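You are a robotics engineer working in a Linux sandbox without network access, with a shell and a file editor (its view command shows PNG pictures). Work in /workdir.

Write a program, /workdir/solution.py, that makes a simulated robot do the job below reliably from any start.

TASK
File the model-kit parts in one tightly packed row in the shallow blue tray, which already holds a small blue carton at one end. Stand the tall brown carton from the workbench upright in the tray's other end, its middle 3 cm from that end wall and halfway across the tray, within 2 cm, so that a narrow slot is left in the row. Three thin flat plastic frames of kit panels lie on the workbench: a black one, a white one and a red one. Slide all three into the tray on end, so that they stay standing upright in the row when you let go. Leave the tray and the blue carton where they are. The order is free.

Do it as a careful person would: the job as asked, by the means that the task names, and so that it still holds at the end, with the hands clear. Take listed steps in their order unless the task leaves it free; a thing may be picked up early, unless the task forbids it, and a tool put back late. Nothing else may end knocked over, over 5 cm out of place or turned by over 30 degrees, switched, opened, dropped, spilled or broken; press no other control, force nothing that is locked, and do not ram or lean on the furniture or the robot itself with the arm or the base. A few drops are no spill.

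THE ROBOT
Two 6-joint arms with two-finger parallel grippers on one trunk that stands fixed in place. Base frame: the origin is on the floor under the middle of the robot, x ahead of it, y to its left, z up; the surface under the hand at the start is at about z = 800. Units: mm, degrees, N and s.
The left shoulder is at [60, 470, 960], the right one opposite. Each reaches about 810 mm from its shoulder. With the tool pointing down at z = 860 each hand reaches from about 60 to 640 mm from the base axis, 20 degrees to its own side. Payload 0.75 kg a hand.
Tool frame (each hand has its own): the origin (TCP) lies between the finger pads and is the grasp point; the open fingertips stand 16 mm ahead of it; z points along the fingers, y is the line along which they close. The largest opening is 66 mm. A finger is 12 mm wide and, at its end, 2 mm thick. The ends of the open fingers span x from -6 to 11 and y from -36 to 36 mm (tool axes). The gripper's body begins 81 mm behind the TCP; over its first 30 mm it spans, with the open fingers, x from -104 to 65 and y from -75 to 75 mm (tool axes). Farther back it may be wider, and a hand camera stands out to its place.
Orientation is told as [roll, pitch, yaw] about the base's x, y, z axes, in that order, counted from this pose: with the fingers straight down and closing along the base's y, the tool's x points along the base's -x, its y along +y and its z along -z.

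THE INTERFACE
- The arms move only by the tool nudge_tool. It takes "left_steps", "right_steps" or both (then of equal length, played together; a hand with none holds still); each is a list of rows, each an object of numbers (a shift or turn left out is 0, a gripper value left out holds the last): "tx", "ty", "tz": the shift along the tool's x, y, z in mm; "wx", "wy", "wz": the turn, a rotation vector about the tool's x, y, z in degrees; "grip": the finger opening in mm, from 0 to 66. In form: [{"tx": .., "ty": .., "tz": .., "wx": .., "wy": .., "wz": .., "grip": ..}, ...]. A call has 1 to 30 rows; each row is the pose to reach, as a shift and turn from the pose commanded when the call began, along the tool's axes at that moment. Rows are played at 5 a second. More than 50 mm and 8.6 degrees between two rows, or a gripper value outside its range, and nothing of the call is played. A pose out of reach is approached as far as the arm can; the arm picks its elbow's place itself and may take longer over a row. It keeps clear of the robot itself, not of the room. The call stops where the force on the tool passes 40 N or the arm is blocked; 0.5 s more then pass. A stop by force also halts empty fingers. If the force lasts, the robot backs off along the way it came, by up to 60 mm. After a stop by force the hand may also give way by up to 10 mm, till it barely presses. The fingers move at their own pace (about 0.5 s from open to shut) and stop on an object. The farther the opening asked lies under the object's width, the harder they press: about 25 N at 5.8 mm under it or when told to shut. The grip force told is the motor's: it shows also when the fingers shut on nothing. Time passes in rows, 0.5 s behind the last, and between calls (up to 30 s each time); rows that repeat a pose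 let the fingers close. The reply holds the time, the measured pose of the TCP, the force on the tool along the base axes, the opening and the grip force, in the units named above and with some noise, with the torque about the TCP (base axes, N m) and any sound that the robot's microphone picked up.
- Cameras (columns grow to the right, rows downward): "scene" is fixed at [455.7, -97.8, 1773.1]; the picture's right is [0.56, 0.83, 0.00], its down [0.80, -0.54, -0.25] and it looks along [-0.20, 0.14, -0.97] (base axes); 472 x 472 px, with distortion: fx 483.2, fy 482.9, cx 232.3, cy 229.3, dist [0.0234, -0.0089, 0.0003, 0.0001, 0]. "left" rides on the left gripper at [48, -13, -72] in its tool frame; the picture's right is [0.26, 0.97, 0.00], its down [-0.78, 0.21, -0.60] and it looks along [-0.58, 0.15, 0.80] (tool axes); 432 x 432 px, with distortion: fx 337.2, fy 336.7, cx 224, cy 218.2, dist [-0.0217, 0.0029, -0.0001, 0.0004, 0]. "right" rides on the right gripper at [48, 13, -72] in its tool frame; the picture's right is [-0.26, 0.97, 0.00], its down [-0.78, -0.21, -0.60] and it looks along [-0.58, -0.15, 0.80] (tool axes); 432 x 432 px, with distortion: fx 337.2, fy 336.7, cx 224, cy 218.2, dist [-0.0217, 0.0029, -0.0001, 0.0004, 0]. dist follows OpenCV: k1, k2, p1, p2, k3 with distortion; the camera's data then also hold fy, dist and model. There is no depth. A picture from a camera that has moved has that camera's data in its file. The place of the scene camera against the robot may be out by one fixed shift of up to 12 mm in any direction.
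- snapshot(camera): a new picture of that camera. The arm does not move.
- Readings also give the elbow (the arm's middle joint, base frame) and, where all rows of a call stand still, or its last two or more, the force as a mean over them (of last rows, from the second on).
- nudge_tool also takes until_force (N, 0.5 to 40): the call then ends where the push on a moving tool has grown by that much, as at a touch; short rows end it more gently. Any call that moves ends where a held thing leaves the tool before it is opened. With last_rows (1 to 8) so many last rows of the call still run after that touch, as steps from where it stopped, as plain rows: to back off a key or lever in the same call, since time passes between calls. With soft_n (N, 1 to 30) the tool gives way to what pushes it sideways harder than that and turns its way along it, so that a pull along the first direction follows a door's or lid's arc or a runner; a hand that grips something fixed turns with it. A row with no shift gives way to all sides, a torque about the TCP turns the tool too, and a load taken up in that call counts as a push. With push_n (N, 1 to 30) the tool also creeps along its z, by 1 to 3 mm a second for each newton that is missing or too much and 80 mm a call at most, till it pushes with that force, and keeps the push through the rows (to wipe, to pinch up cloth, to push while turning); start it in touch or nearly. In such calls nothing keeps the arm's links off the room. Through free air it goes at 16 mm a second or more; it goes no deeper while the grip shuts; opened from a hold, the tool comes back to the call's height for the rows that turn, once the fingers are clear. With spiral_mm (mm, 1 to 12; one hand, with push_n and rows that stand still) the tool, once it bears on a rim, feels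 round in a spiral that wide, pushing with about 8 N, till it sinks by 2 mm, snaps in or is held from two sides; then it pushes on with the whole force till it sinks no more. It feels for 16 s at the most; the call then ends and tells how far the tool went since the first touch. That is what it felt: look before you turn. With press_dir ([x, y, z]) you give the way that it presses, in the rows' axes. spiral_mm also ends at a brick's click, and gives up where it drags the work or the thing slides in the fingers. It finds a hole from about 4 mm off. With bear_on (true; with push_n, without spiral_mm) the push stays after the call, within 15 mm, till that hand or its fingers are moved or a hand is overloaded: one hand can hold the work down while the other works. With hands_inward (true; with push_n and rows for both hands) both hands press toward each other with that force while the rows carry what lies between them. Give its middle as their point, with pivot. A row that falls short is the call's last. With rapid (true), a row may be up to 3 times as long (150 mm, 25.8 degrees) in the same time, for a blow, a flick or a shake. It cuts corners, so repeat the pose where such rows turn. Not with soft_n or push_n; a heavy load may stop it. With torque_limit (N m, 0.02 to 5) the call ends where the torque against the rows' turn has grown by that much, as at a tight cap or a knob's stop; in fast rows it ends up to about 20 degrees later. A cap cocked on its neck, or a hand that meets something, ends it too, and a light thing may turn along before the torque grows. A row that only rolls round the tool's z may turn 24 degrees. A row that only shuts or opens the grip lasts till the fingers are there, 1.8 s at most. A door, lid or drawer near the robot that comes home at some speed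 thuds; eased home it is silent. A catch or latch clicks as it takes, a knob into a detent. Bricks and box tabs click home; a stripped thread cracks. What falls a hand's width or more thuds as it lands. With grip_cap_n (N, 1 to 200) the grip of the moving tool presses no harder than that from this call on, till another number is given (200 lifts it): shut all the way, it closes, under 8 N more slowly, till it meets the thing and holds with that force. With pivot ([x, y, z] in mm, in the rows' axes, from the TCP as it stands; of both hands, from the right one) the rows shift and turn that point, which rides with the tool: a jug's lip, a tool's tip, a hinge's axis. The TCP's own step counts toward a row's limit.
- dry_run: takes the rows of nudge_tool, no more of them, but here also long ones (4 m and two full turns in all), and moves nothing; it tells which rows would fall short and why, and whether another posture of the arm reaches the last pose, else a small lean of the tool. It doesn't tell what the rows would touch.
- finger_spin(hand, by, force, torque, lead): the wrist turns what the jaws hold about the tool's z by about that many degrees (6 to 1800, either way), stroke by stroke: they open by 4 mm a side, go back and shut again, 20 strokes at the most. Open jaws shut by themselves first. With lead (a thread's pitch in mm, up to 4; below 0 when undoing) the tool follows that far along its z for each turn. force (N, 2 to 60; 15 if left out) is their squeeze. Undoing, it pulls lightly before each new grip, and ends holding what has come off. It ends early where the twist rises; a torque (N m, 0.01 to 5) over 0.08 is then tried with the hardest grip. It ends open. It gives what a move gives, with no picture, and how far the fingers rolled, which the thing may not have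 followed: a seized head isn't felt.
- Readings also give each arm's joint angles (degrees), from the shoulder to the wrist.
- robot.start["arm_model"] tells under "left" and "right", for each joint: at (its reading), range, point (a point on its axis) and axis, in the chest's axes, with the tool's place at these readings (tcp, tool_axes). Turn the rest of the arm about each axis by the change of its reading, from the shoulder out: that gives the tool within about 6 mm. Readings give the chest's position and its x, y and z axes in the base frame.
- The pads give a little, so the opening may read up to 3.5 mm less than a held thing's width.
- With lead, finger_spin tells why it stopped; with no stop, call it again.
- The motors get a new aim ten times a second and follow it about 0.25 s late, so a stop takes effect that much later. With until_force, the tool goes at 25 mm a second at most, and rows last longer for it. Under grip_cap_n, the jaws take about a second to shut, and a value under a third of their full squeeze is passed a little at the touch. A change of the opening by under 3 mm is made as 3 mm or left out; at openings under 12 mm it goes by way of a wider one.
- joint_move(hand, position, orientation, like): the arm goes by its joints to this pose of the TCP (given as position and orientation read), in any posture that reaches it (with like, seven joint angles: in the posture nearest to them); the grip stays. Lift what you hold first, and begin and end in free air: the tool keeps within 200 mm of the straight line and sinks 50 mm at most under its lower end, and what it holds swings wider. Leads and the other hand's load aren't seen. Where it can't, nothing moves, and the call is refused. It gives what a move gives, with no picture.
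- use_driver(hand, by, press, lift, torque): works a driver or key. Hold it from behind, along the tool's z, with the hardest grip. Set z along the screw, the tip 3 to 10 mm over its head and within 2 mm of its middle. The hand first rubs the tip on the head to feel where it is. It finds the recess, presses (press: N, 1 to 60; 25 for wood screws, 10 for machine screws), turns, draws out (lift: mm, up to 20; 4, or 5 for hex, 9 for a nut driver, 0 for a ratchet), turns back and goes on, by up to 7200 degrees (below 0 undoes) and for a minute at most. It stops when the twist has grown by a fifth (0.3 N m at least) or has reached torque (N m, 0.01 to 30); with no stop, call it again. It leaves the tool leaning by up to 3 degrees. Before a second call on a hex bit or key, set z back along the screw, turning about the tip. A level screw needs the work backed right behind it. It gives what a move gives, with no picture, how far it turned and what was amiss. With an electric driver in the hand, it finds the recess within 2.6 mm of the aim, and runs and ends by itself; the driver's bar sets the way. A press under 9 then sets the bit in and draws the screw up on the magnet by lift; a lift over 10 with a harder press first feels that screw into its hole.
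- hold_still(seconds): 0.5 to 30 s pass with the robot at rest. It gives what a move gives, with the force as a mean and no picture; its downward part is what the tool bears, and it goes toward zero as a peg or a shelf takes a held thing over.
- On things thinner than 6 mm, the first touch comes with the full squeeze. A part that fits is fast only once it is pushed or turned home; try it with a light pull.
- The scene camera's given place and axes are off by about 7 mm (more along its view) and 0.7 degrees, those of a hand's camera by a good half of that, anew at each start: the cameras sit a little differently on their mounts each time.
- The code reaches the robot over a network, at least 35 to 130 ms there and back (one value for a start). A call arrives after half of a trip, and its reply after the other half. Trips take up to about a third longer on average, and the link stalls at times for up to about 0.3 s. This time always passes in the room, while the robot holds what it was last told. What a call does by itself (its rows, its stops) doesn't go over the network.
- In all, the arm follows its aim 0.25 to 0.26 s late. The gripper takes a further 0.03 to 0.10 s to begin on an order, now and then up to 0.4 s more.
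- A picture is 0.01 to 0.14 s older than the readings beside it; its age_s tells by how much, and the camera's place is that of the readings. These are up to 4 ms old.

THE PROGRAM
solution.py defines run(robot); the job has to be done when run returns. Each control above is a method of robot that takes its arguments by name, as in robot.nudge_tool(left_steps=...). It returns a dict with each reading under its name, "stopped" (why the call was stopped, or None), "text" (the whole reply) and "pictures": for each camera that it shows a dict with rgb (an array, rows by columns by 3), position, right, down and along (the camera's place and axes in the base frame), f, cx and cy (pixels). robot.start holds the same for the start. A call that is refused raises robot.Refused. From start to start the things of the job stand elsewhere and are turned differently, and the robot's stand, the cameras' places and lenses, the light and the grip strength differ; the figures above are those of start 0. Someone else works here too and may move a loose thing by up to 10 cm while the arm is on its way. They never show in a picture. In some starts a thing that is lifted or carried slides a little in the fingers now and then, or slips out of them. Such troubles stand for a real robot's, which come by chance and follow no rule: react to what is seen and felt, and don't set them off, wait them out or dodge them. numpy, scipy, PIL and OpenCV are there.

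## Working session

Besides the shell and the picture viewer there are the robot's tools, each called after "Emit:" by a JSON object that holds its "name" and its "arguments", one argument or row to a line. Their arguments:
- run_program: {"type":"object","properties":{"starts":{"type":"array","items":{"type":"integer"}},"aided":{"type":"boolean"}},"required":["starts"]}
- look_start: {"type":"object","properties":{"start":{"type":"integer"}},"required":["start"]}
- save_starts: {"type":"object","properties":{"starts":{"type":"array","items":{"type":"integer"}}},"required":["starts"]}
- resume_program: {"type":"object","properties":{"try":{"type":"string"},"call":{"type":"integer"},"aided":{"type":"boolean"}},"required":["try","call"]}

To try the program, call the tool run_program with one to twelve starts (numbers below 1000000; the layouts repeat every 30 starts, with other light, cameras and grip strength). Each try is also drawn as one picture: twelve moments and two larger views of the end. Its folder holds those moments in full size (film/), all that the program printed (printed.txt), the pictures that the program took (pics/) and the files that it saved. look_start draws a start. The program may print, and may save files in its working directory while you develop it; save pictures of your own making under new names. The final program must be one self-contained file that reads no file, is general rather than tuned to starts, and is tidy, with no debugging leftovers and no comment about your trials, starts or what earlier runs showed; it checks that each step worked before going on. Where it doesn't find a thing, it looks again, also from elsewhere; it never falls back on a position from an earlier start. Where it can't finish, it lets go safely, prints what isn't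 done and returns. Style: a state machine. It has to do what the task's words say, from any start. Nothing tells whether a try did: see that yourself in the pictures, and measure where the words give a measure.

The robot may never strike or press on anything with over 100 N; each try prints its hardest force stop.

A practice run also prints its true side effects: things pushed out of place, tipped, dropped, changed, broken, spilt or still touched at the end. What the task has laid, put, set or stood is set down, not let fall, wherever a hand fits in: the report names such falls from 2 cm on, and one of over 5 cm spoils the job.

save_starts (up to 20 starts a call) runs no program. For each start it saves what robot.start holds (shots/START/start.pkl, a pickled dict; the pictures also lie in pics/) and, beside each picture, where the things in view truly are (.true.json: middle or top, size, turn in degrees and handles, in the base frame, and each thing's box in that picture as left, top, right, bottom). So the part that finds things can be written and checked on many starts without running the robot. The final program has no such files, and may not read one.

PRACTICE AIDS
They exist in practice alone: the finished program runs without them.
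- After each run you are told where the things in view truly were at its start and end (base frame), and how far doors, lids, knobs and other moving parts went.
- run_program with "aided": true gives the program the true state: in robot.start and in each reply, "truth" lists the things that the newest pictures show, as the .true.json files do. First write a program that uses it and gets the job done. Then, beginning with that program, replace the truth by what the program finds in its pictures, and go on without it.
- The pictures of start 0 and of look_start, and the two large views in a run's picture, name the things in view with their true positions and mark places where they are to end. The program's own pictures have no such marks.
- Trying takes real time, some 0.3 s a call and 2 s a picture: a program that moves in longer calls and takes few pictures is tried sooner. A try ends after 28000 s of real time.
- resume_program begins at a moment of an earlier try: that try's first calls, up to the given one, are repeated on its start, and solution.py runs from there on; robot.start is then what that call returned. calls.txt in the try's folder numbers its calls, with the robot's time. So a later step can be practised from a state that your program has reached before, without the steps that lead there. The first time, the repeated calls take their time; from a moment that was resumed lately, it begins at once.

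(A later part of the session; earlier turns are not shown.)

```bash
cd /workdir && ls && cat mk.sh && wc -l src/* && cat src/a_geom.py
```

```text
__pycache__
cl.py
dev.py
ed.py
fitfinger.py
m1.png
m2.png
mk.sh
mont.py
pics
runs
shots
show.py
solution.py
src
start0
t0.py
t1.py
t2.py
t3.py
t4.py
t5.py
t6.py
t7.py
t_find.py
t_plan.py
tr.py
cd /workdir; cat src/[a-w]_*.py src/x_log.py > solution.py; python3 -m pyflakes solution.py 2>/dev/null | head; python3 -m py_compile solution.py
   69 src/a_geom.py
  375 src/b_vision.py
   34 src/base0.py
  187 src/c_arm.py
  161 src/d_plan.py
  325 src/e_job.py
   28 src/exp1.py
   26 src/exp2.py
   87 src/exp3.py
   14 src/exp4.py
   11 src/exp5.py
   37 src/x_log.py
 1354 total
from dataclasses import dataclass, replace
from enum import Enum
from itertools import product

import cv2
import numpy as np
from scipy.ndimage import map_coordinates
from scipy.spatial.transform import Rotation

State = Enum("State", "SURVEY INSPECT SEARCH PLAN GRASP LAY_DOWN STAND_CARTON FILE_FRAME RECOVER FINISH")

# ---------------------------------------------------------------- geometry (mm, degrees)

HANDS = ("left", "right")
FINGERS_DOWN = np.diag([-1.0, 1.0, -1.0])


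def rot(vector):
    return Rotation.from_rotvec(np.asarray(vector, float), degrees=True).as_matrix()


def rotvec(matrix):
    return Rotation.from_matrix(matrix[:3, :3]).as_rotvec(degrees=True)


def pose(rotation, position=(0, 0, 0)):
    out = np.eye(4)
    out[:3, :3] = rotation[:3, :3]
    out[:3, 3] = position
    return out


def shift(x=0.0, y=0.0, z=0.0):
    return pose(np.eye(3), (x, y, z))


def turn(x=0.0, y=0.0, z=0.0):
    return pose(rot((x, y, z)))


def inv(T):
    return pose(T[:3, :3].T, -T[:3, :3].T @ T[:3, 3])


def apply(T, points):
    return np.asarray(points, float) @ T[:3, :3].T + T[:3, 3]


def norm(vector):
    return np.linalg.norm(vector, axis=-1)


def yaw_of(T):
    return np.degrees(np.arctan2(T[1, 0], T[0, 0]))


def wrap(angle, period=360.0):
    return (angle + period / 2) % period - period / 2


def apart(A, B):
    """Distance and angle between two poses."""
    return norm(A[:3, 3] - B[:3, 3]), norm(rotvec(inv(A) @ B))


def blend(A, B, share):
    return pose(A[:3, :3] @ rot(rotvec(inv(A) @ B) * share), A[:3, 3] + (B[:3, 3] - A[:3, 3]) * share)
```

```bash
cd /workdir && cat src/b_vision.py
```

```text
# ---------------------------------------------------------------- models of the things

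class Shape:
    """A union of boxes (middle, size), with sample points on its edges and faces."""

    def __init__(self, boxes, spacing, keep=None):
        self.middle = np.array([box[0] for box in boxes], float)
        self.half = np.array([box[1] for box in boxes], float) / 2
        self.centre = self.middle.mean(0)
        axes = np.eye(3)
        edges, faces = [], []
        for middle, half in zip(self.middle, self.half):
            ticks = [((np.arange(n) + 0.5) / n * 2 - 1) * h
                     for h, n in zip(half, np.maximum(np.round(2 * half / spacing), 1))]
            for i, j, k in ((0, 1, 2), (1, 2, 0), (2, 0, 1)):
                for a in (axes[j], -axes[j]):
                    faces += [(middle + a * half + axes[i] * s + axes[k] * t, a)
                              for s in ticks[i][::2] for t in ticks[k][::2]]
                    for b in (axes[k], -axes[k]):
                        edges += [(middle + (a + b) * half + axes[i] * t, axes[i], a, b, 2 * half[[i, j, k]])
                                  for t in ticks[i] if half[i] > 5]
        edges, faces = np.array(edges), np.array(faces)
        across = 0.2 * (edges[:, 2] - edges[:, 3])
        real = np.ones(len(edges), bool) if keep is None else keep(edges)
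        for along in (-1.2, 0, 1.2):
            spot = edges[:, 0] + along * edges[:, 1]
            real &= (self.distance(spot + across) > 0) & (self.distance(spot - across) > 0)
        self.edges = edges[real]
        self.faces = faces[self.distance(faces[:, 0] + 0.2 * faces[:, 1]) > 0]

    def distance(self, points):
        out = np.abs(points[:, None] - self.middle) - self.half
        return (norm(np.maximum(out, 0)) + np.minimum(out.max(2), 0)).min(1)

    def hides(self, eye, points):
        ray = (points - eye)[:, None] + 1e-9
        one, two = (self.middle - self.half - eye) / ray, (self.middle + self.half - eye) / ray
        enter, leave = np.minimum(one, two).max(2), np.maximum(one, two).min(2)
        return ((enter < leave) & (enter < 1) & (leave > 0)).any(1)


def clear_of_round_corners(edges):
    x, y, z = np.abs(edges[:, 0]).T
    return ((x < 35) | (y < 55)) & (z > 10)


# A frame's x runs along its length. The brown carton's y runs along the row, and so does the tray's,
# away from the blue carton, which is part of the tray's shape.
FRAME = Shape([((0, y, 0), (90, 3, 2.6)) for y in (-26, 26)]
              + [((x, 0, 0), (3, 49, 2.6)) for x in (-43.5, -15, 15, 43.5)]
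              + [((x, 0, -0.2), (16, 34, 0.8)) for x in (-29, 0, 29)], 4)
FRAME_SLAB = Shape([((0, 0, 0), (92, 57, 4))], 20)
BROWN = Shape([((0, 0, 45), (75, 50, 90))], 4)
TRAY = Shape([((0, 0, 2), (84, 124, 4)), ((0, -30, 39), (50, 60, 70))]
             + [((x, 0, 12.5), (3, 130, 25)) for x in (-43.5, 43.5)]
             + [((0, y, 12.5), (84, 3, 25)) for y in (-63.5, 63.5)], 4, clear_of_round_corners)


def finger_outline(gap, side, length=30.0):
    """Outer edge, tip and inner edge of one finger as the hand camera sees them (tool frame)."""
    outer, front, back = (6.72, gap / 2 + 2.65, 16), (6.72, gap / 2, 16), (-2.97, gap / 2, 16)
    points = [np.add(outer, np.multiply((0.204, 0.422, -1), 0.6 * length)), outer, front, back,
              np.add(back, np.multiply((-0.357, 0.098, -1), length))]
    return np.array(points) * (1, side, 1)


# ---------------------------------------------------------------- vision

def ramp(values, zero, one):
    return np.clip((values - zero) / (one - zero), 0, 1)


def blur(image, sigma):
    return cv2.GaussianBlur(image, (0, 0), sigma)


def colour_maps(light, red, blue):
    """How much each pixel looks like each colour, from 0 to 1; thin things are judged against the wood near them."""
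    wood = np.float32(ramp(blue, 0.27, 0.23) * ramp(red, 0.02, 0.04) * ramp(light, 0.35, 0.6))
    wood_light, wood_red, wood_blue = (
        (blur(values * wood, 25) + 0.02 * np.average(values, weights=wood + 1e-6)) / (blur(wood, 25) + 0.02)
        for values in (light, red, blue))
    brighter, redder, bluer = light / wood_light, red - wood_red, blue - wood_blue
    neutral = ramp(blue, 0.41, 0.37) * ramp(red, 0.10, 0.06) * ramp(red, -0.07, -0.04)
    grey = ramp(blue, 0.18, 0.25) * neutral * ramp(light, 0.85, 0.65)
    maps = {
        "wood": wood,
        "grey": grey,
        "blue": ramp(blue, 0.33, 0.37) * ramp(red, -0.03, -0.06),
        "brown": ramp(blue, 0.14, 0.19) * ramp(blue, 0.32, 0.28) * ramp(red, 0.01, 0.035) * ramp(red, 0.19, 0.15),
        "white": ramp(blue, 0.22, 0.27) * neutral * ramp(brighter, 0.8, 1.1),
        "black": np.maximum(grey, ramp(brighter, 0.95, 0.85) * ramp(bluer, 0.0, 0.03)
                            * ramp(redder, 0.02, 0.0) * ramp(red, -0.02, 0.0)),
        "red": np.maximum(ramp(red, 0.10, 0.14) * ramp(red + 0.5 * blue, 0.19, 0.24),
                          ramp(redder, 0.015, 0.04) * ramp(bluer, -0.04, -0.02)),
    }
    return {name: np.float32(values) for name, values in maps.items()}


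def doubled(direction):
    """Unit vectors with their angle doubled, so that opposite directions agree."""
    return np.c_[direction[:, 0] ** 2 - direction[:, 1] ** 2, 2 * direction[:, 0] * direction[:, 1]]


def edge_directions(channels, valid):
    """For each pixel its edge normal, doubled, of length near 1 on a clear edge."""
    gx, gy = (cv2.Sobel(channels, cv2.CV_32F, *order, scale=1 / 8) for order in ((1, 0), (0, 1)))
    xx, xy, yy = (gx * gx).sum(2), (gx * gy).sum(2), (gy * gy).sum(2)
    grain = np.median((xx + yy)[valid > 0]) if valid.any() else 1.0
    scale = cv2.dilate(xx + yy, np.ones((3, 3))) + 4 * grain + 1e-9
    return np.float32(np.dstack([xx - yy, 2 * xy]) * (valid / scale)[..., None])


class Fit:
    """A fitted pose with the share of its edges and of its colour that the picture bears out."""

    def __init__(self, T, edges, colour, spread):
        self.T, self.edges, self.colour, self.spread = T, edges, colour, spread
        self.good = edges > 0.55 and colour > 0.35

    def __lt__(self, other):
        return self.edges + 0.4 * self.colour < other.edges + 0.4 * other.colour


class View:
    """An undistorted picture with its camera's pose; fits shapes to the edges in it."""

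    def __init__(self, picture, camera=None):
        self.K = np.array([[picture["f"], 0, picture["cx"]],
                           [0, picture.get("fy", picture["f"]), picture["cy"]], [0, 0, 1.0]])
        axes = np.array([picture["right"], picture["down"], picture["along"]]).T
        self.T = pose(axes, picture["position"]) if camera is None else camera
        self.size = picture["rgb"].shape[1::-1]
        grid = cv2.initUndistortRectifyMap(self.K, np.array(picture.get("dist", np.zeros(5)), float),
                                           None, self.K, self.size, cv2.CV_32FC1)
        self.rgb = cv2.remap(np.float32(picture["rgb"]), *grid, cv2.INTER_LINEAR, borderMode=cv2.BORDER_REPLICATE)
        red, green, blue = cv2.split(blur(self.rgb, 0.7))
        total = red + green + blue + 20
        light, redness, blueness = total / np.percentile(total, 70), (red - green) / total, (blue + 6) / total
        self.channels = np.float32(np.dstack([light, 2.5 * redness * light, 2.5 * (blueness - 1 / 3) * light]))
        self.colours = colour_maps(light, redness, blueness)
        self.grain = 0.003 + np.percentile(norm(np.diff(self.channels, axis=0)), 45)
        self.blurred = {}
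        self.valid = np.zeros(total.shape, np.uint8)
        self.valid[4:-4, 4:-4] = 1
        self.random = np.random.default_rng(0)

    def ignore(self, points, border=1):
        hull = cv2.convexHull(np.int32(self.project(points)))
        cv2.fillConvexPoly(self.valid, hull, 0)
        cv2.polylines(self.valid, [hull], True, 0, border)

    def mask_fingers(self, tool, gap):
        for side in (-1, 1):
            self.ignore(apply(tool, [*finger_outline(gap, side, 90), (-20, side * (gap / 2 + 60), -50)]), 7)

    def project(self, points):
        local = (points - self.T[:3, 3]) @ self.T[:3, :3]
        return local[..., :2] / np.maximum(local[..., 2:], 5) * self.K.diagonal()[:2] + self.K[:2, 2]

    def at(self, image, pixels):
        index = np.clip(pixels + 0.5, 0, np.subtract(self.size, 1)).astype(int)
        return image[index[..., 1], index[..., 0]]

    def unhidden(self, points, bodies):
        seen = self.at(self.valid, self.project(points)) > 0
        for shape, T in bodies:
            seen &= ~shape.hides(apply(inv(T), self.T[:3, 3]), apply(inv(T), points))
        return seen

    def visible_edges(self, shape, T, others):
        """Edge points in view, their outward normals in the picture, their sharpness, and which are on the outline."""
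        point, along, one, two, size = shape.edges.transpose(1, 0, 2)
        seen = self.unhidden(apply(T, point + 0.05 * (one + two)), [(shape, T), *others])
        point, along, one, two, size = shape.edges[seen].transpose(1, 0, 2)
        eye = apply(inv(T), self.T[:3, 3])
        sight = eye - point
        aside = np.cross(along, sight)
        sharp = np.minimum(1.0, 1.5 * norm(aside) / norm(sight))
        aside *= (1.5 * norm(sight) / self.K[0, 0] / norm(aside))[:, None]
        ahead, behind = (shape.hides(eye, eye + 3 * (point + way * aside - eye)) for way in (1, -1))
        aside[ahead] *= -1
        pixel = self.project(apply(T, point))
        tangent = self.project(apply(T, point + along)) - pixel
        normal = tangent[:, ::-1] * (1, -1) / (norm(tangent)[:, None] + 1e-9)
        normal *= np.sign(((self.project(apply(T, point + aside)) - pixel) * normal).sum(1))[:, None]
        for face, other, width in ((one, two, size[:, 2:]), (two, one, size[:, 1:2])):
            strip = np.abs(((self.project(apply(T, point - other * width)) - pixel) * normal).sum(1))
            sharp /= 1 + ((face * sight).sum(1) > 0) * np.minimum(strip, 2) ** 2 * ramp(strip, 6, 3)
        return point, normal, sharp, ahead != behind

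    def visible_faces(self, shape, T, others):
        point, normal = shape.faces.transpose(1, 0, 2)
        sight = apply(inv(T), self.T[:3, 3]) - point
        facing = (normal * sight).sum(1) > 0.2 * norm(sight)
        return point[facing & self.unhidden(apply(T, point + 0.05 * normal), [(shape, T), *others])]

    def nearest_edges(self, pixel, normal, reach):
        """Offset along each normal to the best edge within reach, and whether there is one."""
        step = 0.5
        offsets = np.arange(-reach - 1, reach + 1.01, step)
        tangent = normal[:, ::-1] * (1, -1)
        spots = (pixel[:, None, None] + normal[:, None, None] * offsets[:, None, None]
                 + tangent[:, None, None] * np.arange(-2.0, 3)[:, None])
        profile = np.stack([map_coordinates(channel, [spots[..., 1], spots[..., 0]], order=1, mode="nearest").mean(2)
                            for channel in cv2.split(self.channels)], -1)
        slope = norm(profile[:, 2:] - profile[:, :-2])
        before, here, after = slope[:, :-2], slope[:, 1:-1], slope[:, 2:]
        merit = np.sqrt(here) * (here > before) * (here >= after) * np.exp(-0.5 * (offsets[2:-2] / reach) ** 2)
        best = np.arange(len(pixel)), merit.argmax(1)
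        fine = 0.5 * (after[best] - before[best]) / (2 * here[best] - before[best] - after[best] + 1e-9)
        found = ramp(here[best], self.grain, 2.2 * self.grain) * (merit[best] > 0)
        return offsets[2:-2][best[1]] + step * np.clip(fine, -1, 1), found

    def refine(self, shape, colour, start, prior, sigma, others=(), first_reach=3):
        """Robust least squares on the edges; sigma is the prior's spread (3 shifts, 3 turns, base axes)."""
        T = start
        for reach in (first_reach, 0.75 * first_reach, 2, 1.5, 1.5):
            point, normal, sharp, outline = self.visible_edges(shape, T, others)
            if len(point) < 12:
                return Fit(T, 0.0, 0.0, sigma)
            pixel = self.project(apply(T, point))
            offset, found = self.nearest_edges(pixel, normal, reach)
            moved = [self.project(apply(nudged(T, 0.01 * unit, shape.centre), point)) for unit in np.eye(6)]
            slopes = ((moved - pixel) * normal).sum(2).T / 0.01
            pull = np.r_[apply(prior, shape.centre) - apply(T, shape.centre), rotvec(prior @ inv(T))]
            change = np.zeros(6)
            for _ in range(4):
                miss = offset - slopes @ change
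                weight = 2 * sharp * found / (1 + (miss / (0.25 * reach ** 2)) ** 2) ** 2
                cover = np.linalg.inv(slopes.T @ (slopes * weight[:, None]) + np.diag(sigma ** -2.0))
                change = cover @ (slopes.T @ (weight * offset) + pull / sigma ** 2)
            T = nudged(T, change, shape.centre)
        inside = self.at(self.colours[colour], self.project(apply(T, self.visible_faces(shape, T, others))))
        borne_out = np.average(found * ramp(np.abs(miss), 1.2, 0.5), weights=sharp * (0.15 + outline))
        return Fit(T, borne_out, inside.sum() / max(len(inside), 1), np.sqrt(cover.diagonal()))

    def locate(self, shape, colour, guess, mm, degrees, others=()):
        """The pose near the guess that fits the picture best; mm and degrees tell how far off it may be."""
        sigma = np.r_[np.broadcast_to(mm, 3), np.broadcast_to(degrees, 3)].astype(float)
        fits = [self.refine(shape, colour, guess, guess, sigma, others)]
        if fits[0].edges > 0.9 and fits[0].good:
            return fits[0]
        starts = [start for _, start in self.likely_shifts(shape, colour, guess, sigma, others, 4)]
        for start in starts + [None, None]:
            start = max(fits).T if start is None else start
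            start = self.anneal(shape, colour, start, guess, sigma, others)
            fits += [self.refine(shape, colour, start, guess, sigma, others, reach) for reach in (2.5, 6)]
        return max(fits)

    def find(self, shape, colour, height, rim, degrees, others=()):
        """Search the whole bench for a level shape at that height, by its edges at `rim` above its origin."""
        x, y = np.meshgrid(np.arange(120, 740, 2.0), np.arange(-620, 620, 2.0))
        pixel = np.float32(self.project(np.dstack([x, y, 0 * x + height + rim])))
        valid = self.at(self.valid, pixel)
        directions = blur(edge_directions(cv2.remap(self.channels, pixel, None, cv2.INTER_LINEAR), valid), 0.7)
        tint = ramp(blur(self.at(self.colours[colour], pixel) * valid, 8), 0.0, 0.2)
        top = shape.edges[(np.abs(shape.edges[:, 0, 2] - rim) < 1.5) & (shape.edges[:, 1, 2] == 0)]
        yaws, scores = np.arange(0, 180, 6), []
        for yaw in yaws:
            point, along = apply(turn(z=yaw), top[:, 0]), apply(turn(z=yaw), top[:, 1])
            template = np.zeros((85, 85, 2), np.float32)
            cell = np.int32(np.round(point / 2 + 42))
            template[cell[:, 1], cell[:, 0]] = -doubled(along) / len(top)
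            scores.append(sum(cv2.filter2D(directions[..., i], -1, template[..., i]) for i in (0, 1)))
        score, best_yaw = np.max(scores, 0) * tint, yaws[np.argmax(scores, 0)]
        peaks = np.flatnonzero((score == cv2.dilate(score, np.ones((9, 9)))) & (score > 0.7 * score.max()))
        guesses = [shift(x.flat[peak], y.flat[peak], height) @ turn(z=best_yaw.flat[peak])
                   for peak in peaks[np.argsort(-score.flat[peaks])][:4]]
        fits = [self.locate(shape, colour, guess, (2, 2, 4), (degrees, degrees, 3), others) for guess in guesses]
        return max([fit for fit in fits if fit.good], default=None)

    def levels(self, colour):
        """Edge directions and the colour's map, blurred from coarse to fine."""
        if colour not in self.blurred:
            layers = np.dstack([edge_directions(self.channels, self.valid),
                                np.where(self.valid, self.colours[colour], np.float32(0.4))])
            self.blurred[colour] = [blur(layers, width) * np.float32([gain, gain, 1])
                                    for width, gain in ((4, 3), (2, 2), (1, 1.3))]
        return self.blurred[colour]

    def scorer(self, shape, T, others):
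        """A function that rates many small changes of the pose at once against a blurred picture."""
        point, normal, sharp, outline = self.visible_edges(shape, T, others)
        weight = np.sqrt(sharp) * (0.4 + outline)
        some = self.random.permutation(len(point))[:130]
        face = self.random.permutation(self.visible_faces(shape, T, others))[:50]
        per_edge = np.c_[doubled(normal), 0 * weight] * weight[:, None]
        weights = np.vstack([per_edge[some] / (weight[some].sum() + 1),
                             np.tile((0, 0, 0.6 / (len(face) + 1)), (len(face), 1))])
        centre = apply(T, shape.centre)
        arms = apply(T, np.vstack([point[some], face])) - centre

        def score(changes, level):
            moved = arms @ rot(changes[:, 3:]).transpose(0, 2, 1) + (centre + changes[:, :3])[:, None]
            return np.einsum("npc,pc->n", self.at(level, self.project(moved)), weights)
        return score

    def across_sight(self, point):
        """Two directions square to the line of sight to a point, and the size of a pixel there."""
        sight = point - self.T[:3, 3]
        return np.linalg.svd(sight[None])[2][1:], norm(sight) / self.K[0, 0]

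    def likely_shifts(self, shape, colour, guess, sigma, others, count, level=0):
        """The best few (score, pose) among all shifts of the guess across the picture."""
        across, pixel = self.across_sight(apply(guess, shape.centre))
        spread = across * sigma[:3] ** 2
        ticks = np.arange(0, 3 * sigma[:3].max(), (3 - level) * pixel)
        ticks = np.r_[-ticks[:0:-1], ticks]
        seen = np.stack(np.meshgrid(ticks, ticks), -1).reshape(-1, 2)
        shifts = seen @ np.linalg.solve(spread @ across.T, spread)
        scores = self.scorer(shape, guess, others)(np.c_[shifts, 0 * shifts], self.levels(colour)[level])
        scores -= 0.005 * norm(shifts / sigma[:3]) ** 2
        found = []
        while len(found) < count and np.isfinite(scores.max()):
            best = scores.argmax()
            found.append((scores[best], shift(*shifts[best]) @ guess))
            scores[norm(seen - seen[best]) < 9 * pixel] = -np.inf
        return found

    def anneal(self, shape, colour, start, prior, sigma, others):
        """Random search over all six degrees of freedom, narrowing as the blur is taken away."""
        across, pixel = self.across_sight(apply(start, shape.centre))
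        cover = np.diag(sigma ** 2)
        cover[:3, :3] = np.linalg.inv(np.diag(sigma[:3] ** -2) + across.T @ across / (4 * pixel) ** 2)
        changes = self.random.multivariate_normal(np.zeros(6), cover, 600)
        begun = np.r_[apply(start, shape.centre) - apply(prior, shape.centre), rotvec(start @ inv(prior))]
        score = self.scorer(shape, start, others)
        for level in (0, 0, 1, 1, 1, 2, 2, 2, 2):
            scores = score(changes, self.levels(colour)[level]) - 0.004 * norm((changes + begun) / sigma) ** 2
            elite = changes[np.argsort(-scores)[:30]]
            scatter = self.random.normal(size=(300, 30)) @ (elite - elite.mean(0)) * 0.14
            changes = np.vstack([elite[:5], np.repeat(elite[:20], 15, 0) + scatter])
        return nudged(start, elite[0], shape.centre)


def nudged(T, change, centre):
    """The pose shifted, and turned about its own point `centre`, along the base axes."""
    pivot = apply(T, centre)
    return pose(rot(change[3:]), pivot + change[:3]) @ shift(*-pivot) @ T


def fit_camera_mount(picture, tool, gap):
    """The hand camera's true pose in the tool frame, from the outlines of the two fingers."""
    view = View(picture)
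    given = inv(tool) @ view.T
    share = np.linspace(0.12, 0.88, 12)[:, None]
    lines = [(outline[i], outline[i + 1], side) for side in (-1, 1)
             for outline in [finger_outline(gap, side)] for i in (0, 2, 3)]
    points = np.vstack([a + (b - a) * share for a, b, _ in lines])
    view.T = given
    tangent = np.repeat([side * (view.project(b) - view.project(a)) for a, b, side in lines], len(share), 0)
    normal = tangent[:, ::-1] * (1, -1) / -norm(tangent)[:, None]
    dark = view.colours["grey"]
    moves = view.random.normal(size=(8000, 3)) * 5
    for width in (4, 2, 1):
        level, pixels = blur(dark, width), view.project(points - moves[:, None])
        contrast = view.at(level, pixels - 2 * width * normal) - view.at(level, pixels + 2 * width * normal)
        best = moves[contrast.mean(1).argmax()]
        moves = best + view.random.normal(size=(2000, 3)) * 0.3 * width
    change, sigma = np.r_[best, 0, 0, 0], np.array([4, 4, 5, 0.25, 0.25, 0.25])

    def outline_at(values):
        view.T = nudged(given, values, np.zeros(3))
        return view.project(points)
    for reach in (3, 2, 2, 1.5):
        slopes = np.stack([((outline_at(change + 0.01 * unit) - outline_at(change)) * normal).sum(1)
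                           for unit in np.eye(6)], 1) / 0.01
        offset, found = view.nearest_edges(outline_at(change), normal, reach)
        weight = 3 * found / (1 + (offset / (0.3 * reach)) ** 2)
        change = change + np.linalg.solve(slopes.T @ (slopes * weight[:, None]) + np.diag(sigma ** -2.0),
                                          slopes.T @ (weight * offset) - change / sigma ** 2)
    return nudged(given, change, np.zeros(3)), np.mean(found * (np.abs(offset) < 0.6))
```

```bash
cd /workdir && cat src/c_arm.py src/d_plan.py
```

```text
# ---------------------------------------------------------------- arms

OPEN = 66.0
TIP_CORNERS = np.array([(6.72, 0, 16), (-2.97, 0, 16)])
FLANGE_TO_TOOL = rot((0, -90, 0)) @ FINGERS_DOWN


class Trouble(Exception):
    """A step did not work."""


def tilted(tilt):
    """Fingers down and closing along y, then leaned so that they point towards +x."""
    return turn(y=-tilt) @ pose(FINGERS_DOWN)


def about(axis, angle):
    c, s = np.cos(np.radians(angle)), np.sin(np.radians(angle))
    i, j = (axis + 1) % 3, (axis + 2) % 3
    out = np.eye(3)
    out[i, i], out[i, j], out[j, i], out[j, j] = c, -s, s, c
    return out


class Arm:
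    """One arm: kinematics, friction-compensated moves, and its hand camera."""

    def __init__(self, robot, hand):
        self.robot, self.hand = robot, hand
        model = robot.start["arm_model"][hand]
        points = np.array(model["point"])
        self.sign = round(model["axis"][0][2])
        self.shoulder = points[1] + robot.start["chest position"]
        self.upper, self.fore = norm(points[3] - points[1]), norm(points[5] - points[3])
        self.hand_length = norm(model["tcp"] - points[5])
        upper = (points[3] - points[1]) @ about(2, self.sign * model["at"][0])
        self.crook = np.degrees(np.arctan2(upper[0], upper[2])) - model["at"][1]
        self.limits = np.delete(model["range"], 2, 0)
        self.rest = np.array([self.sign * np.sign(self.shoulder[1]) * 20, -18, 100, 0, 90, 0])
        self.lean, self.offset = np.eye(3), np.zeros(3)
        self.slack = np.zeros(6)
        self.read(robot.start)
        self.mount, self.mount_quality = fit_camera_mount(robot.start["pictures"][hand], self.reading, self.gap)

    def read(self, reply):
        self.gap = reply[self.hand + "_finger_gap"]
        self.force = np.array(reply[self.hand + "_force"])
        angles = Rotation.from_euler("xyz", reply[self.hand + "_orientation"], degrees=True)
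        self.reading = pose(angles.as_matrix() @ FINGERS_DOWN, reply[self.hand + "_position"])
        told = np.delete(reply[self.hand + "_joint angles"], 2)
        finer = self.joints_for(self.reading, told[4])
        self.joints = finer if finer is not None and np.abs(finer - told).max() < 2 else told

    @property
    def tool(self):
        """The tool's pose: the reading, corrected by what the hand camera last showed."""
        return pose(self.lean @ self.reading[:3, :3], self.reading[:3, 3] + self.offset)

    def correct(self, tool):
        self.lean, self.offset = tool[:3, :3] @ self.reading[:3, :3].T, tool[:3, 3] - self.reading[:3, 3]

    def pose_at(self, q):
        waist = about(2, self.sign * q[0])
        upper, fore = waist @ about(1, q[1] + self.crook - 90), waist @ about(1, q[1] + q[2] - 90)
        flange = fore @ about(0, self.sign * q[3]) @ about(1, q[4]) @ about(0, self.sign * q[5])
        reach = upper[:, 0] * self.upper + fore[:, 0] * self.fore + flange[:, 0] * self.hand_length
        return pose(flange @ FLANGE_TO_TOOL, self.shoulder + reach)

    def joints_for(self, T, wrist=1):
        """Elbow-up joint angles for a pose, the wrist bent to the given side; None if out of reach."""
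        x, y, z = T[:3, 3] - T[:3, 2] * self.hand_length - self.shoulder
        cosine = (x * x + y * y + z * z - self.upper ** 2 - self.fore ** 2) / (2 * self.upper * self.fore)
        if abs(cosine) > 1:
            return None
        bend = np.arccos(cosine)
        rise = np.arctan2(z, np.hypot(x, y)) + np.arctan2(self.fore * np.sin(bend), self.upper + self.fore * cosine)
        heading, rise, bend = np.degrees([np.arctan2(y, x), rise, bend])
        rest = (about(2, heading) @ about(1, bend - rise)).T @ T[:3, :3] @ FLANGE_TO_TOOL.T
        side = 1 if wrist >= 0 else -1
        roll, pitch, spin = np.degrees([np.arctan2(side * rest[1, 0], -side * rest[2, 0]),
                                        side * np.arccos(np.clip(rest[0, 0], -1, 1)),
                                        np.arctan2(side * rest[0, 1], side * rest[0, 2])])
        q = np.array([self.sign * heading, 90 - self.crook - rise, bend + self.crook,
                      self.sign * roll, pitch, self.sign * spin])
        return q if np.all((q > self.limits[:, 0]) & (q < self.limits[:, 1])) else None

    def solve(self, T):
        q = self.joints_for(pose(self.lean.T @ T[:3, :3], T[:3, 3] - self.offset))
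        if q is None:
            raise Trouble(f"the {self.hand} arm cannot reach {np.round(T[:3, 3])}")
        return q

    def ease(self, T):
        """How easily the arm takes a pose: 0 is only just, 1 is with room to spare."""
        q = self.joints_for(T)
        if q is None:
            return -1.0
        spare = (self.upper + self.fore) * (1 - np.cos(np.radians(q[2] - self.crook) / 2))
        return min(1.0, (spare - 15) / 30, (64 - q[1]) / 8, (150 - q[2]) / 10, (150 - abs(q[3])) / 20,
                   (q[4] - 14) / 15, (118 - q[4]) / 8, (160 - abs(q[5])) / 15)

    def friction_band(self, q):
        """How far each joint's aim has to lie below and above its angle before the joint moves."""
        lever = (self.upper * np.sin(np.radians(q[1] + self.crook)) + self.fore * np.sin(np.radians(q[1] + q[2])))
        return (np.array([-0.15, -0.0056 * max(lever, 150), -0.85, -0.22, -0.3, -0.12]),
                np.array([0.15, -0.2, 0.08, 0.28, 0.28, 0.2]))

    def play(self, path):
        """Follow a list of joint angles, leading each joint by its friction."""
        for first in range(0, len(path), 20):
            slack, before, run = self.slack, self.joints, np.zeros(6)
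            aims = [self.pose_at(before + slack)]
            for q in path[first:first + 20]:
                low, high = self.friction_band(q)
                step = q - before
                run = np.where(run * step >= 0, run, 0) + step
                wanted = np.where(run > 0, high, low)
                keep = (np.abs(run) < 0.06) | ((np.abs(run) < 1) & ((slack - wanted) * run > 0))
                slack, before = np.where(keep, slack, wanted), q
                last, aim = aims[-1], self.pose_at(q + slack)
                parts = int(np.divide(apart(last, aim), (48, 8.4)).max()) + 1
                aims += [blend(last, aim, (part + 1) / parts) for part in range(parts)]
            rows = [dict(zip(("tx", "ty", "tz", "wx", "wy", "wz"), map(float, (*change[:3, 3], *rotvec(change)))))
                    for change in inv(aims[0]) @ aims[1:]]
            reply = self.robot.nudge_tool(**{self.hand + "_steps": rows})
            self.read(reply)
            if reply["stopped"] or "out of reach" in reply["text"]:
                self.slack = np.clip(0, low, high)
                raise Trouble(f"the {self.hand} arm stopped short: {reply['stopped'] or 'out of reach'}")
            self.slack = np.clip(before + slack - self.joints, np.where(run > 2, high - 0.4, low - 0.4),
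                                 np.where(run < -2, low + 0.4, high + 0.4))

    def in_rows(self, path, mm, degrees):
        """Thin a dense joint path to rows of at most that length, eased in and out."""
        poses = [self.pose_at(q) for q in path]
        steps = np.array([apart(a, b) for a, b in zip(poses, poses[1:])]) / (mm, degrees)
        swings = np.abs(np.diff(path, axis=0)).max(1) / (1.6 * degrees)
        clock = np.r_[0, np.cumsum(np.maximum(steps.max(1), swings) + 1e-6)]
        share = np.linspace(0, 1, int(1.3 * clock[-1]) + 2)[1:]
        ticks = clock[-1] * (share - 0.3 * np.sin(2 * np.pi * share) / (2 * np.pi))
        return np.array([np.interp(ticks, clock, column) for column in np.transpose(path)]).T

    def follow(self, path, mm=30.0, degrees=6.0):
        self.play(self.in_rows([self.joints, *path], mm, degrees))

    def line(self, *poses, mm=8.0):
        """Move the tool straight through the poses, without stopping."""
        path = [self.solve(blend(a, b, share)) for a, b in zip((self.tool, *poses), poses)
                for share in np.linspace(0, 1, 21)[1:]]
        if np.abs(np.diff([self.joints, *path], axis=0)).max() > 60:
            raise Trouble(f"the {self.hand} wrist would flip over")
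        self.follow(path, mm)

    def settle(self, T, part=np.eye(4), within=(0.8, 0.8, 2.0)):
        """Bring a part that rides on the tool to a pose, and trim until the reading agrees along that pose's axes."""
        for _ in range(4):
            self.line(T @ inv(part))
            miss = inv(T) @ self.tool @ part
            if np.all(np.abs(miss[:3, 3]) < within) and norm(rotvec(miss)) < 0.7:
                break

    def touch_down(self, most):
        """Lower the tool in short steps until it gets no farther."""
        start, stalls = self.tool, 0
        while stalls < 2:
            sunk = start[2, 3] - self.tool[2, 3]
            if sunk > most:
                raise Trouble(f"the {self.hand} hand felt nothing under it")
            self.line(shift(z=-3.5) @ self.tool, mm=3)
            stalls = stalls + 1 if start[2, 3] - self.tool[2, 3] < sunk + 1.0 else 0

    def grip(self, opening, newtons=200):
        rows = [{"grip": float(opening)}] * 2
        self.read(self.robot.nudge_tool(**{self.hand + "_steps": rows}, grip_cap_n=newtons))

    def look(self):
        self.read(self.robot.hold_still(seconds=0.5))
        picture = self.robot.snapshot(camera=self.hand)["pictures"][self.hand]
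        if self.mount_quality < 0.9 and self.gap > OPEN - 1:
            mount, quality = fit_camera_mount(picture, self.reading, self.gap)
            if quality > self.mount_quality:
                self.mount, self.mount_quality = mount, quality
        view = View(picture, self.tool @ self.mount)
        view.mask_fingers(self.tool, self.gap)
        return view


# ---------------------------------------------------------------- planning

BENCH = 800.0
FRAMES = ("white", "red", "black")
THICKNESS = 2.6
SHAPES = {"tray": TRAY, "brown": BROWN, **dict.fromkeys(FRAMES, FRAME)}
SOLIDS = {**SHAPES, **dict.fromkeys(FRAMES, FRAME_SLAB)}
BENCH_TOP = Shape([((400, 0, BENCH - 50), (2000, 2000, 100))], 1000)
ROBOT_STAND = Shape([((0, 0, 785), (364, 1300, 100))], 1000)
TOOLS_BEHIND_TRAY = Shape([((330, 85, 70), (400, 110, 140)), ((400, 0, 70), (400, 2000, 140))], 1000)
CARTON_PLACE = shift(0, 37, 4)
FOOT = shift(45) @ pose(np.array([[0.0, 0, -1], [1, 0, 0], [0, -1, 0]]))


def gripper_points():
    """Points on the open gripper and its cameras (tool frame)."""
    body = Shape([((0, 0, -95), (44, 150, 28)), ((-72, 0, -115), (80, 46, 68)),
                  ((54, 0, -80), (26, 50, 28)), ((0, 0, -160), (70, 80, 158))], 14)
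    fingers = [(x, side * y, 16 - back) for back in (0, 2, 5, *range(10, 98, 7)) for side in (-1, 1)
               for x in np.linspace(-3 - 0.357 * back, 6.7 + 0.204 * back, 2 + back // 35)
               for y in (OPEN / 2, min(OPEN / 2 + 2.65 + 0.422 * back + 7 * (back > 42), 75))]
    return np.vstack([fingers, body.edges[:, 0], body.faces[:, 0]])


GRIPPER = gripper_points()


def pinch(tilt, x, z):
    """The tool in a thing's frame, with the fingertips at x and their lowest corner at z."""
    corners = apply(tilted(tilt), TIP_CORNERS)
    return shift(x - corners[:, 0].mean(), 0, z - corners[:, 2].min()) @ tilted(tilt)


def lying(x, y, yaw):
    return shift(x, y, BENCH + THICKNESS / 2) @ turn(z=yaw)


def both_ways(T):
    return T, T @ turn(z=180)


def solids(where, but=None):
    return [(SOLIDS[name], T) for name, T in where.items() if name != but]


def obstacles(where, but=None):
    behind = [(TOOLS_BEHIND_TRAY, shift(*where["tray"][:3, 3]))] if "tray" in where else []
    return solids(where, but) + behind + [(ROBOT_STAND, np.eye(4))]


def clearance(points, bodies):
    return min(shape.distance(apply(inv(T), points)).min() for shape, T in bodies)


def rating(arm, tool, bodies, roomy=14.0):
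    """From 0 for a pose that is only just reachable and free to 1 for one with room to spare."""
    ease = arm.ease(tool)
    return ease if ease <= 0 else min(ease, (clearance(apply(tool, GRIPPER), bodies) - 1) / roomy)


@dataclass
class Step:
    """One pick and place. `grasp` is the tool in the thing's frame, `then` the state that delivers the thing."""
    rating: float
    name: str
    arm: Arm
    source: np.ndarray
    grasp: np.ndarray
    then: State
    target: np.ndarray = None


def best(steps):
    return max((step for step in steps if step and step.rating > 0), key=lambda step: step.rating, default=None)


def carton_steps(arm, where):
    bodies = obstacles(where, "brown")
    for tilt, source, target in product(range(10, 75, 5), both_ways(where["brown"]),
                                        both_ways(where["tray"] @ CARTON_PLACE)):
        grasp = pinch(tilt, 4, 73)
        worst = min(rating(arm, source @ grasp, bodies), arm.ease(target @ grasp))
        yield Step(worst * (1 - abs(tilt - 25) / 200), "brown", arm, source, grasp, State.STAND_CARTON, target)


def filing_steps(arm, where, name):
    """Slanted grasps near one end, from which the frame can be hung upright."""
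    bodies = obstacles(where, name)
    for tilt, source in product((35, 30, 25, 20), both_ways(where[name])):
        grasp = pinch(tilt, -34, -THICKNESS / 2)
        yield Step(rating(arm, source @ grasp, bodies) * (1 - abs(tilt - 29) / 40),
                   name, arm, source, grasp, State.FILE_FRAME)


def lifting_steps(arms, where, name):
    """Any grasps that lift a frame flat."""
    bodies = obstacles(where, name)
    for arm, tilt, x, source in product(arms, (-30, -15, 0, 15, 30), (-30, -10, 10), both_ways(where[name])):
        grasp = pinch(tilt, x, -THICKNESS / 2)
        yield Step(rating(arm, source @ grasp, bodies) * (1 - abs(tilt) / 200 - abs(x + 10) / 200),
                   name, arm, source, grasp, State.LAY_DOWN)


def relay_step(arms, filer, where, name, is_bare):
    """Move a frame to a bare spot from which the filing hand can take it."""
    tray = where["tray"]
    now, later = obstacles(where, name), obstacles({**where, "brown": tray @ CARTON_PLACE}, name)
    lifts = sorted(lifting_steps(arms, where, name), key=lambda step: -step.rating)[:16]
    spots = [lying(tray[0, 3] + x, tray[1, 3] + y, yaw)
             for x, y, yaw in product(range(-145, 40, 15), range(-260, 261, 20), range(-120, 121, 15))]
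    retake, chosen = pinch(30, -34, -THICKNESS / 2), None

    def nearness(spot):
        return 1 - apart(spot, where[name])[0] / 1200
    for spot in sorted(spots, key=nearness, reverse=True):
        needed = chosen.rating / nearness(spot) + 0.01 if chosen else 0
        outline = apply(spot, FRAME_SLAB.edges[:, 0])
        if min(lifts[0].rating, filer.ease(spot @ retake)) <= needed or not is_bare(outline):
            continue
        worth = min((clearance(outline, now) - 12) / 16, 1.6 * rating(filer, spot @ retake, later, 24) - 0.6)
        for lift in lifts:
            if min(worth, lift.rating) > needed:
                worst = min(worth, lift.rating, rating(lift.arm, spot @ lift.grasp, now, 24))
                chosen = best([chosen, replace(lift, rating=worst * nearness(spot), target=spot)])
                needed = max(needed, worst)
    return chosen


def viewpoint(step, where):
    """A tool pose, turned much like the grasp, from which the hand camera sees the whole thing."""
    shape, bodies = SOLIDS[step.name], obstacles(where)
    points, options = apply(step.source, shape.edges[:, 0]), []
    for lean, distance in product(range(-40, 41, 10), (180, 210)):
        attitude = pose(step.source @ step.grasp @ turn(y=lean))
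        sight = apply(attitude @ step.arm.mount, (0, -0.2 * distance, distance))
        tool = pose(attitude, apply(step.source, shape.centre) - sight)
        camera = tool @ step.arm.mount
        hidden = np.any([other.hides(apply(inv(T), camera[:3, 3]), apply(inv(T), points))
                         for other, T in solids(where, step.name)], 0).mean()
        options.append((rating(step.arm, tool, bodies, 45) - hidden - 0.5 * abs(camera[2, 2] + 0.75), tool))
    return max(options, key=lambda option: option[0])[1]


def route(arm, goal, bodies, points, margin=22.0):
    """The most direct joint path to the goal that keeps the points riding on the tool clear of the bodies."""
    def room(q):
        T = arm.pose_at(q)
        return clearance(apply(pose(arm.lean @ T[:3, :3], T[:3, 3] + arm.offset), points), bodies)
    share = np.linspace(0, 1, 31)
    direct = arm.joints + np.outer(share, goal - arm.joints)
    swing = 0.4 * np.abs(goal - arm.joints).max()
    needed = np.minimum(margin, np.minimum(room(arm.joints) + swing * share, room(goal) + swing * (1 - share)) - 1.5)
    bows = sorted(product((0, -6, 6, -14, 14), (0, -3, -6, -10, -16, -25), (0, -8, 8, -18, 18)), key=norm)
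    for bow in bows:
        path = direct + np.outer(np.sin(np.pi * share), (*bow, 0, 0, 0))
        if (np.all((path > arm.limits[:, 0]) & (path < arm.limits[:, 1]))
                and all(room(q) >= least for q, least in zip(path, needed))):
            return path[1:]
    raise Trouble(f"the {arm.hand} arm has no free way")
```

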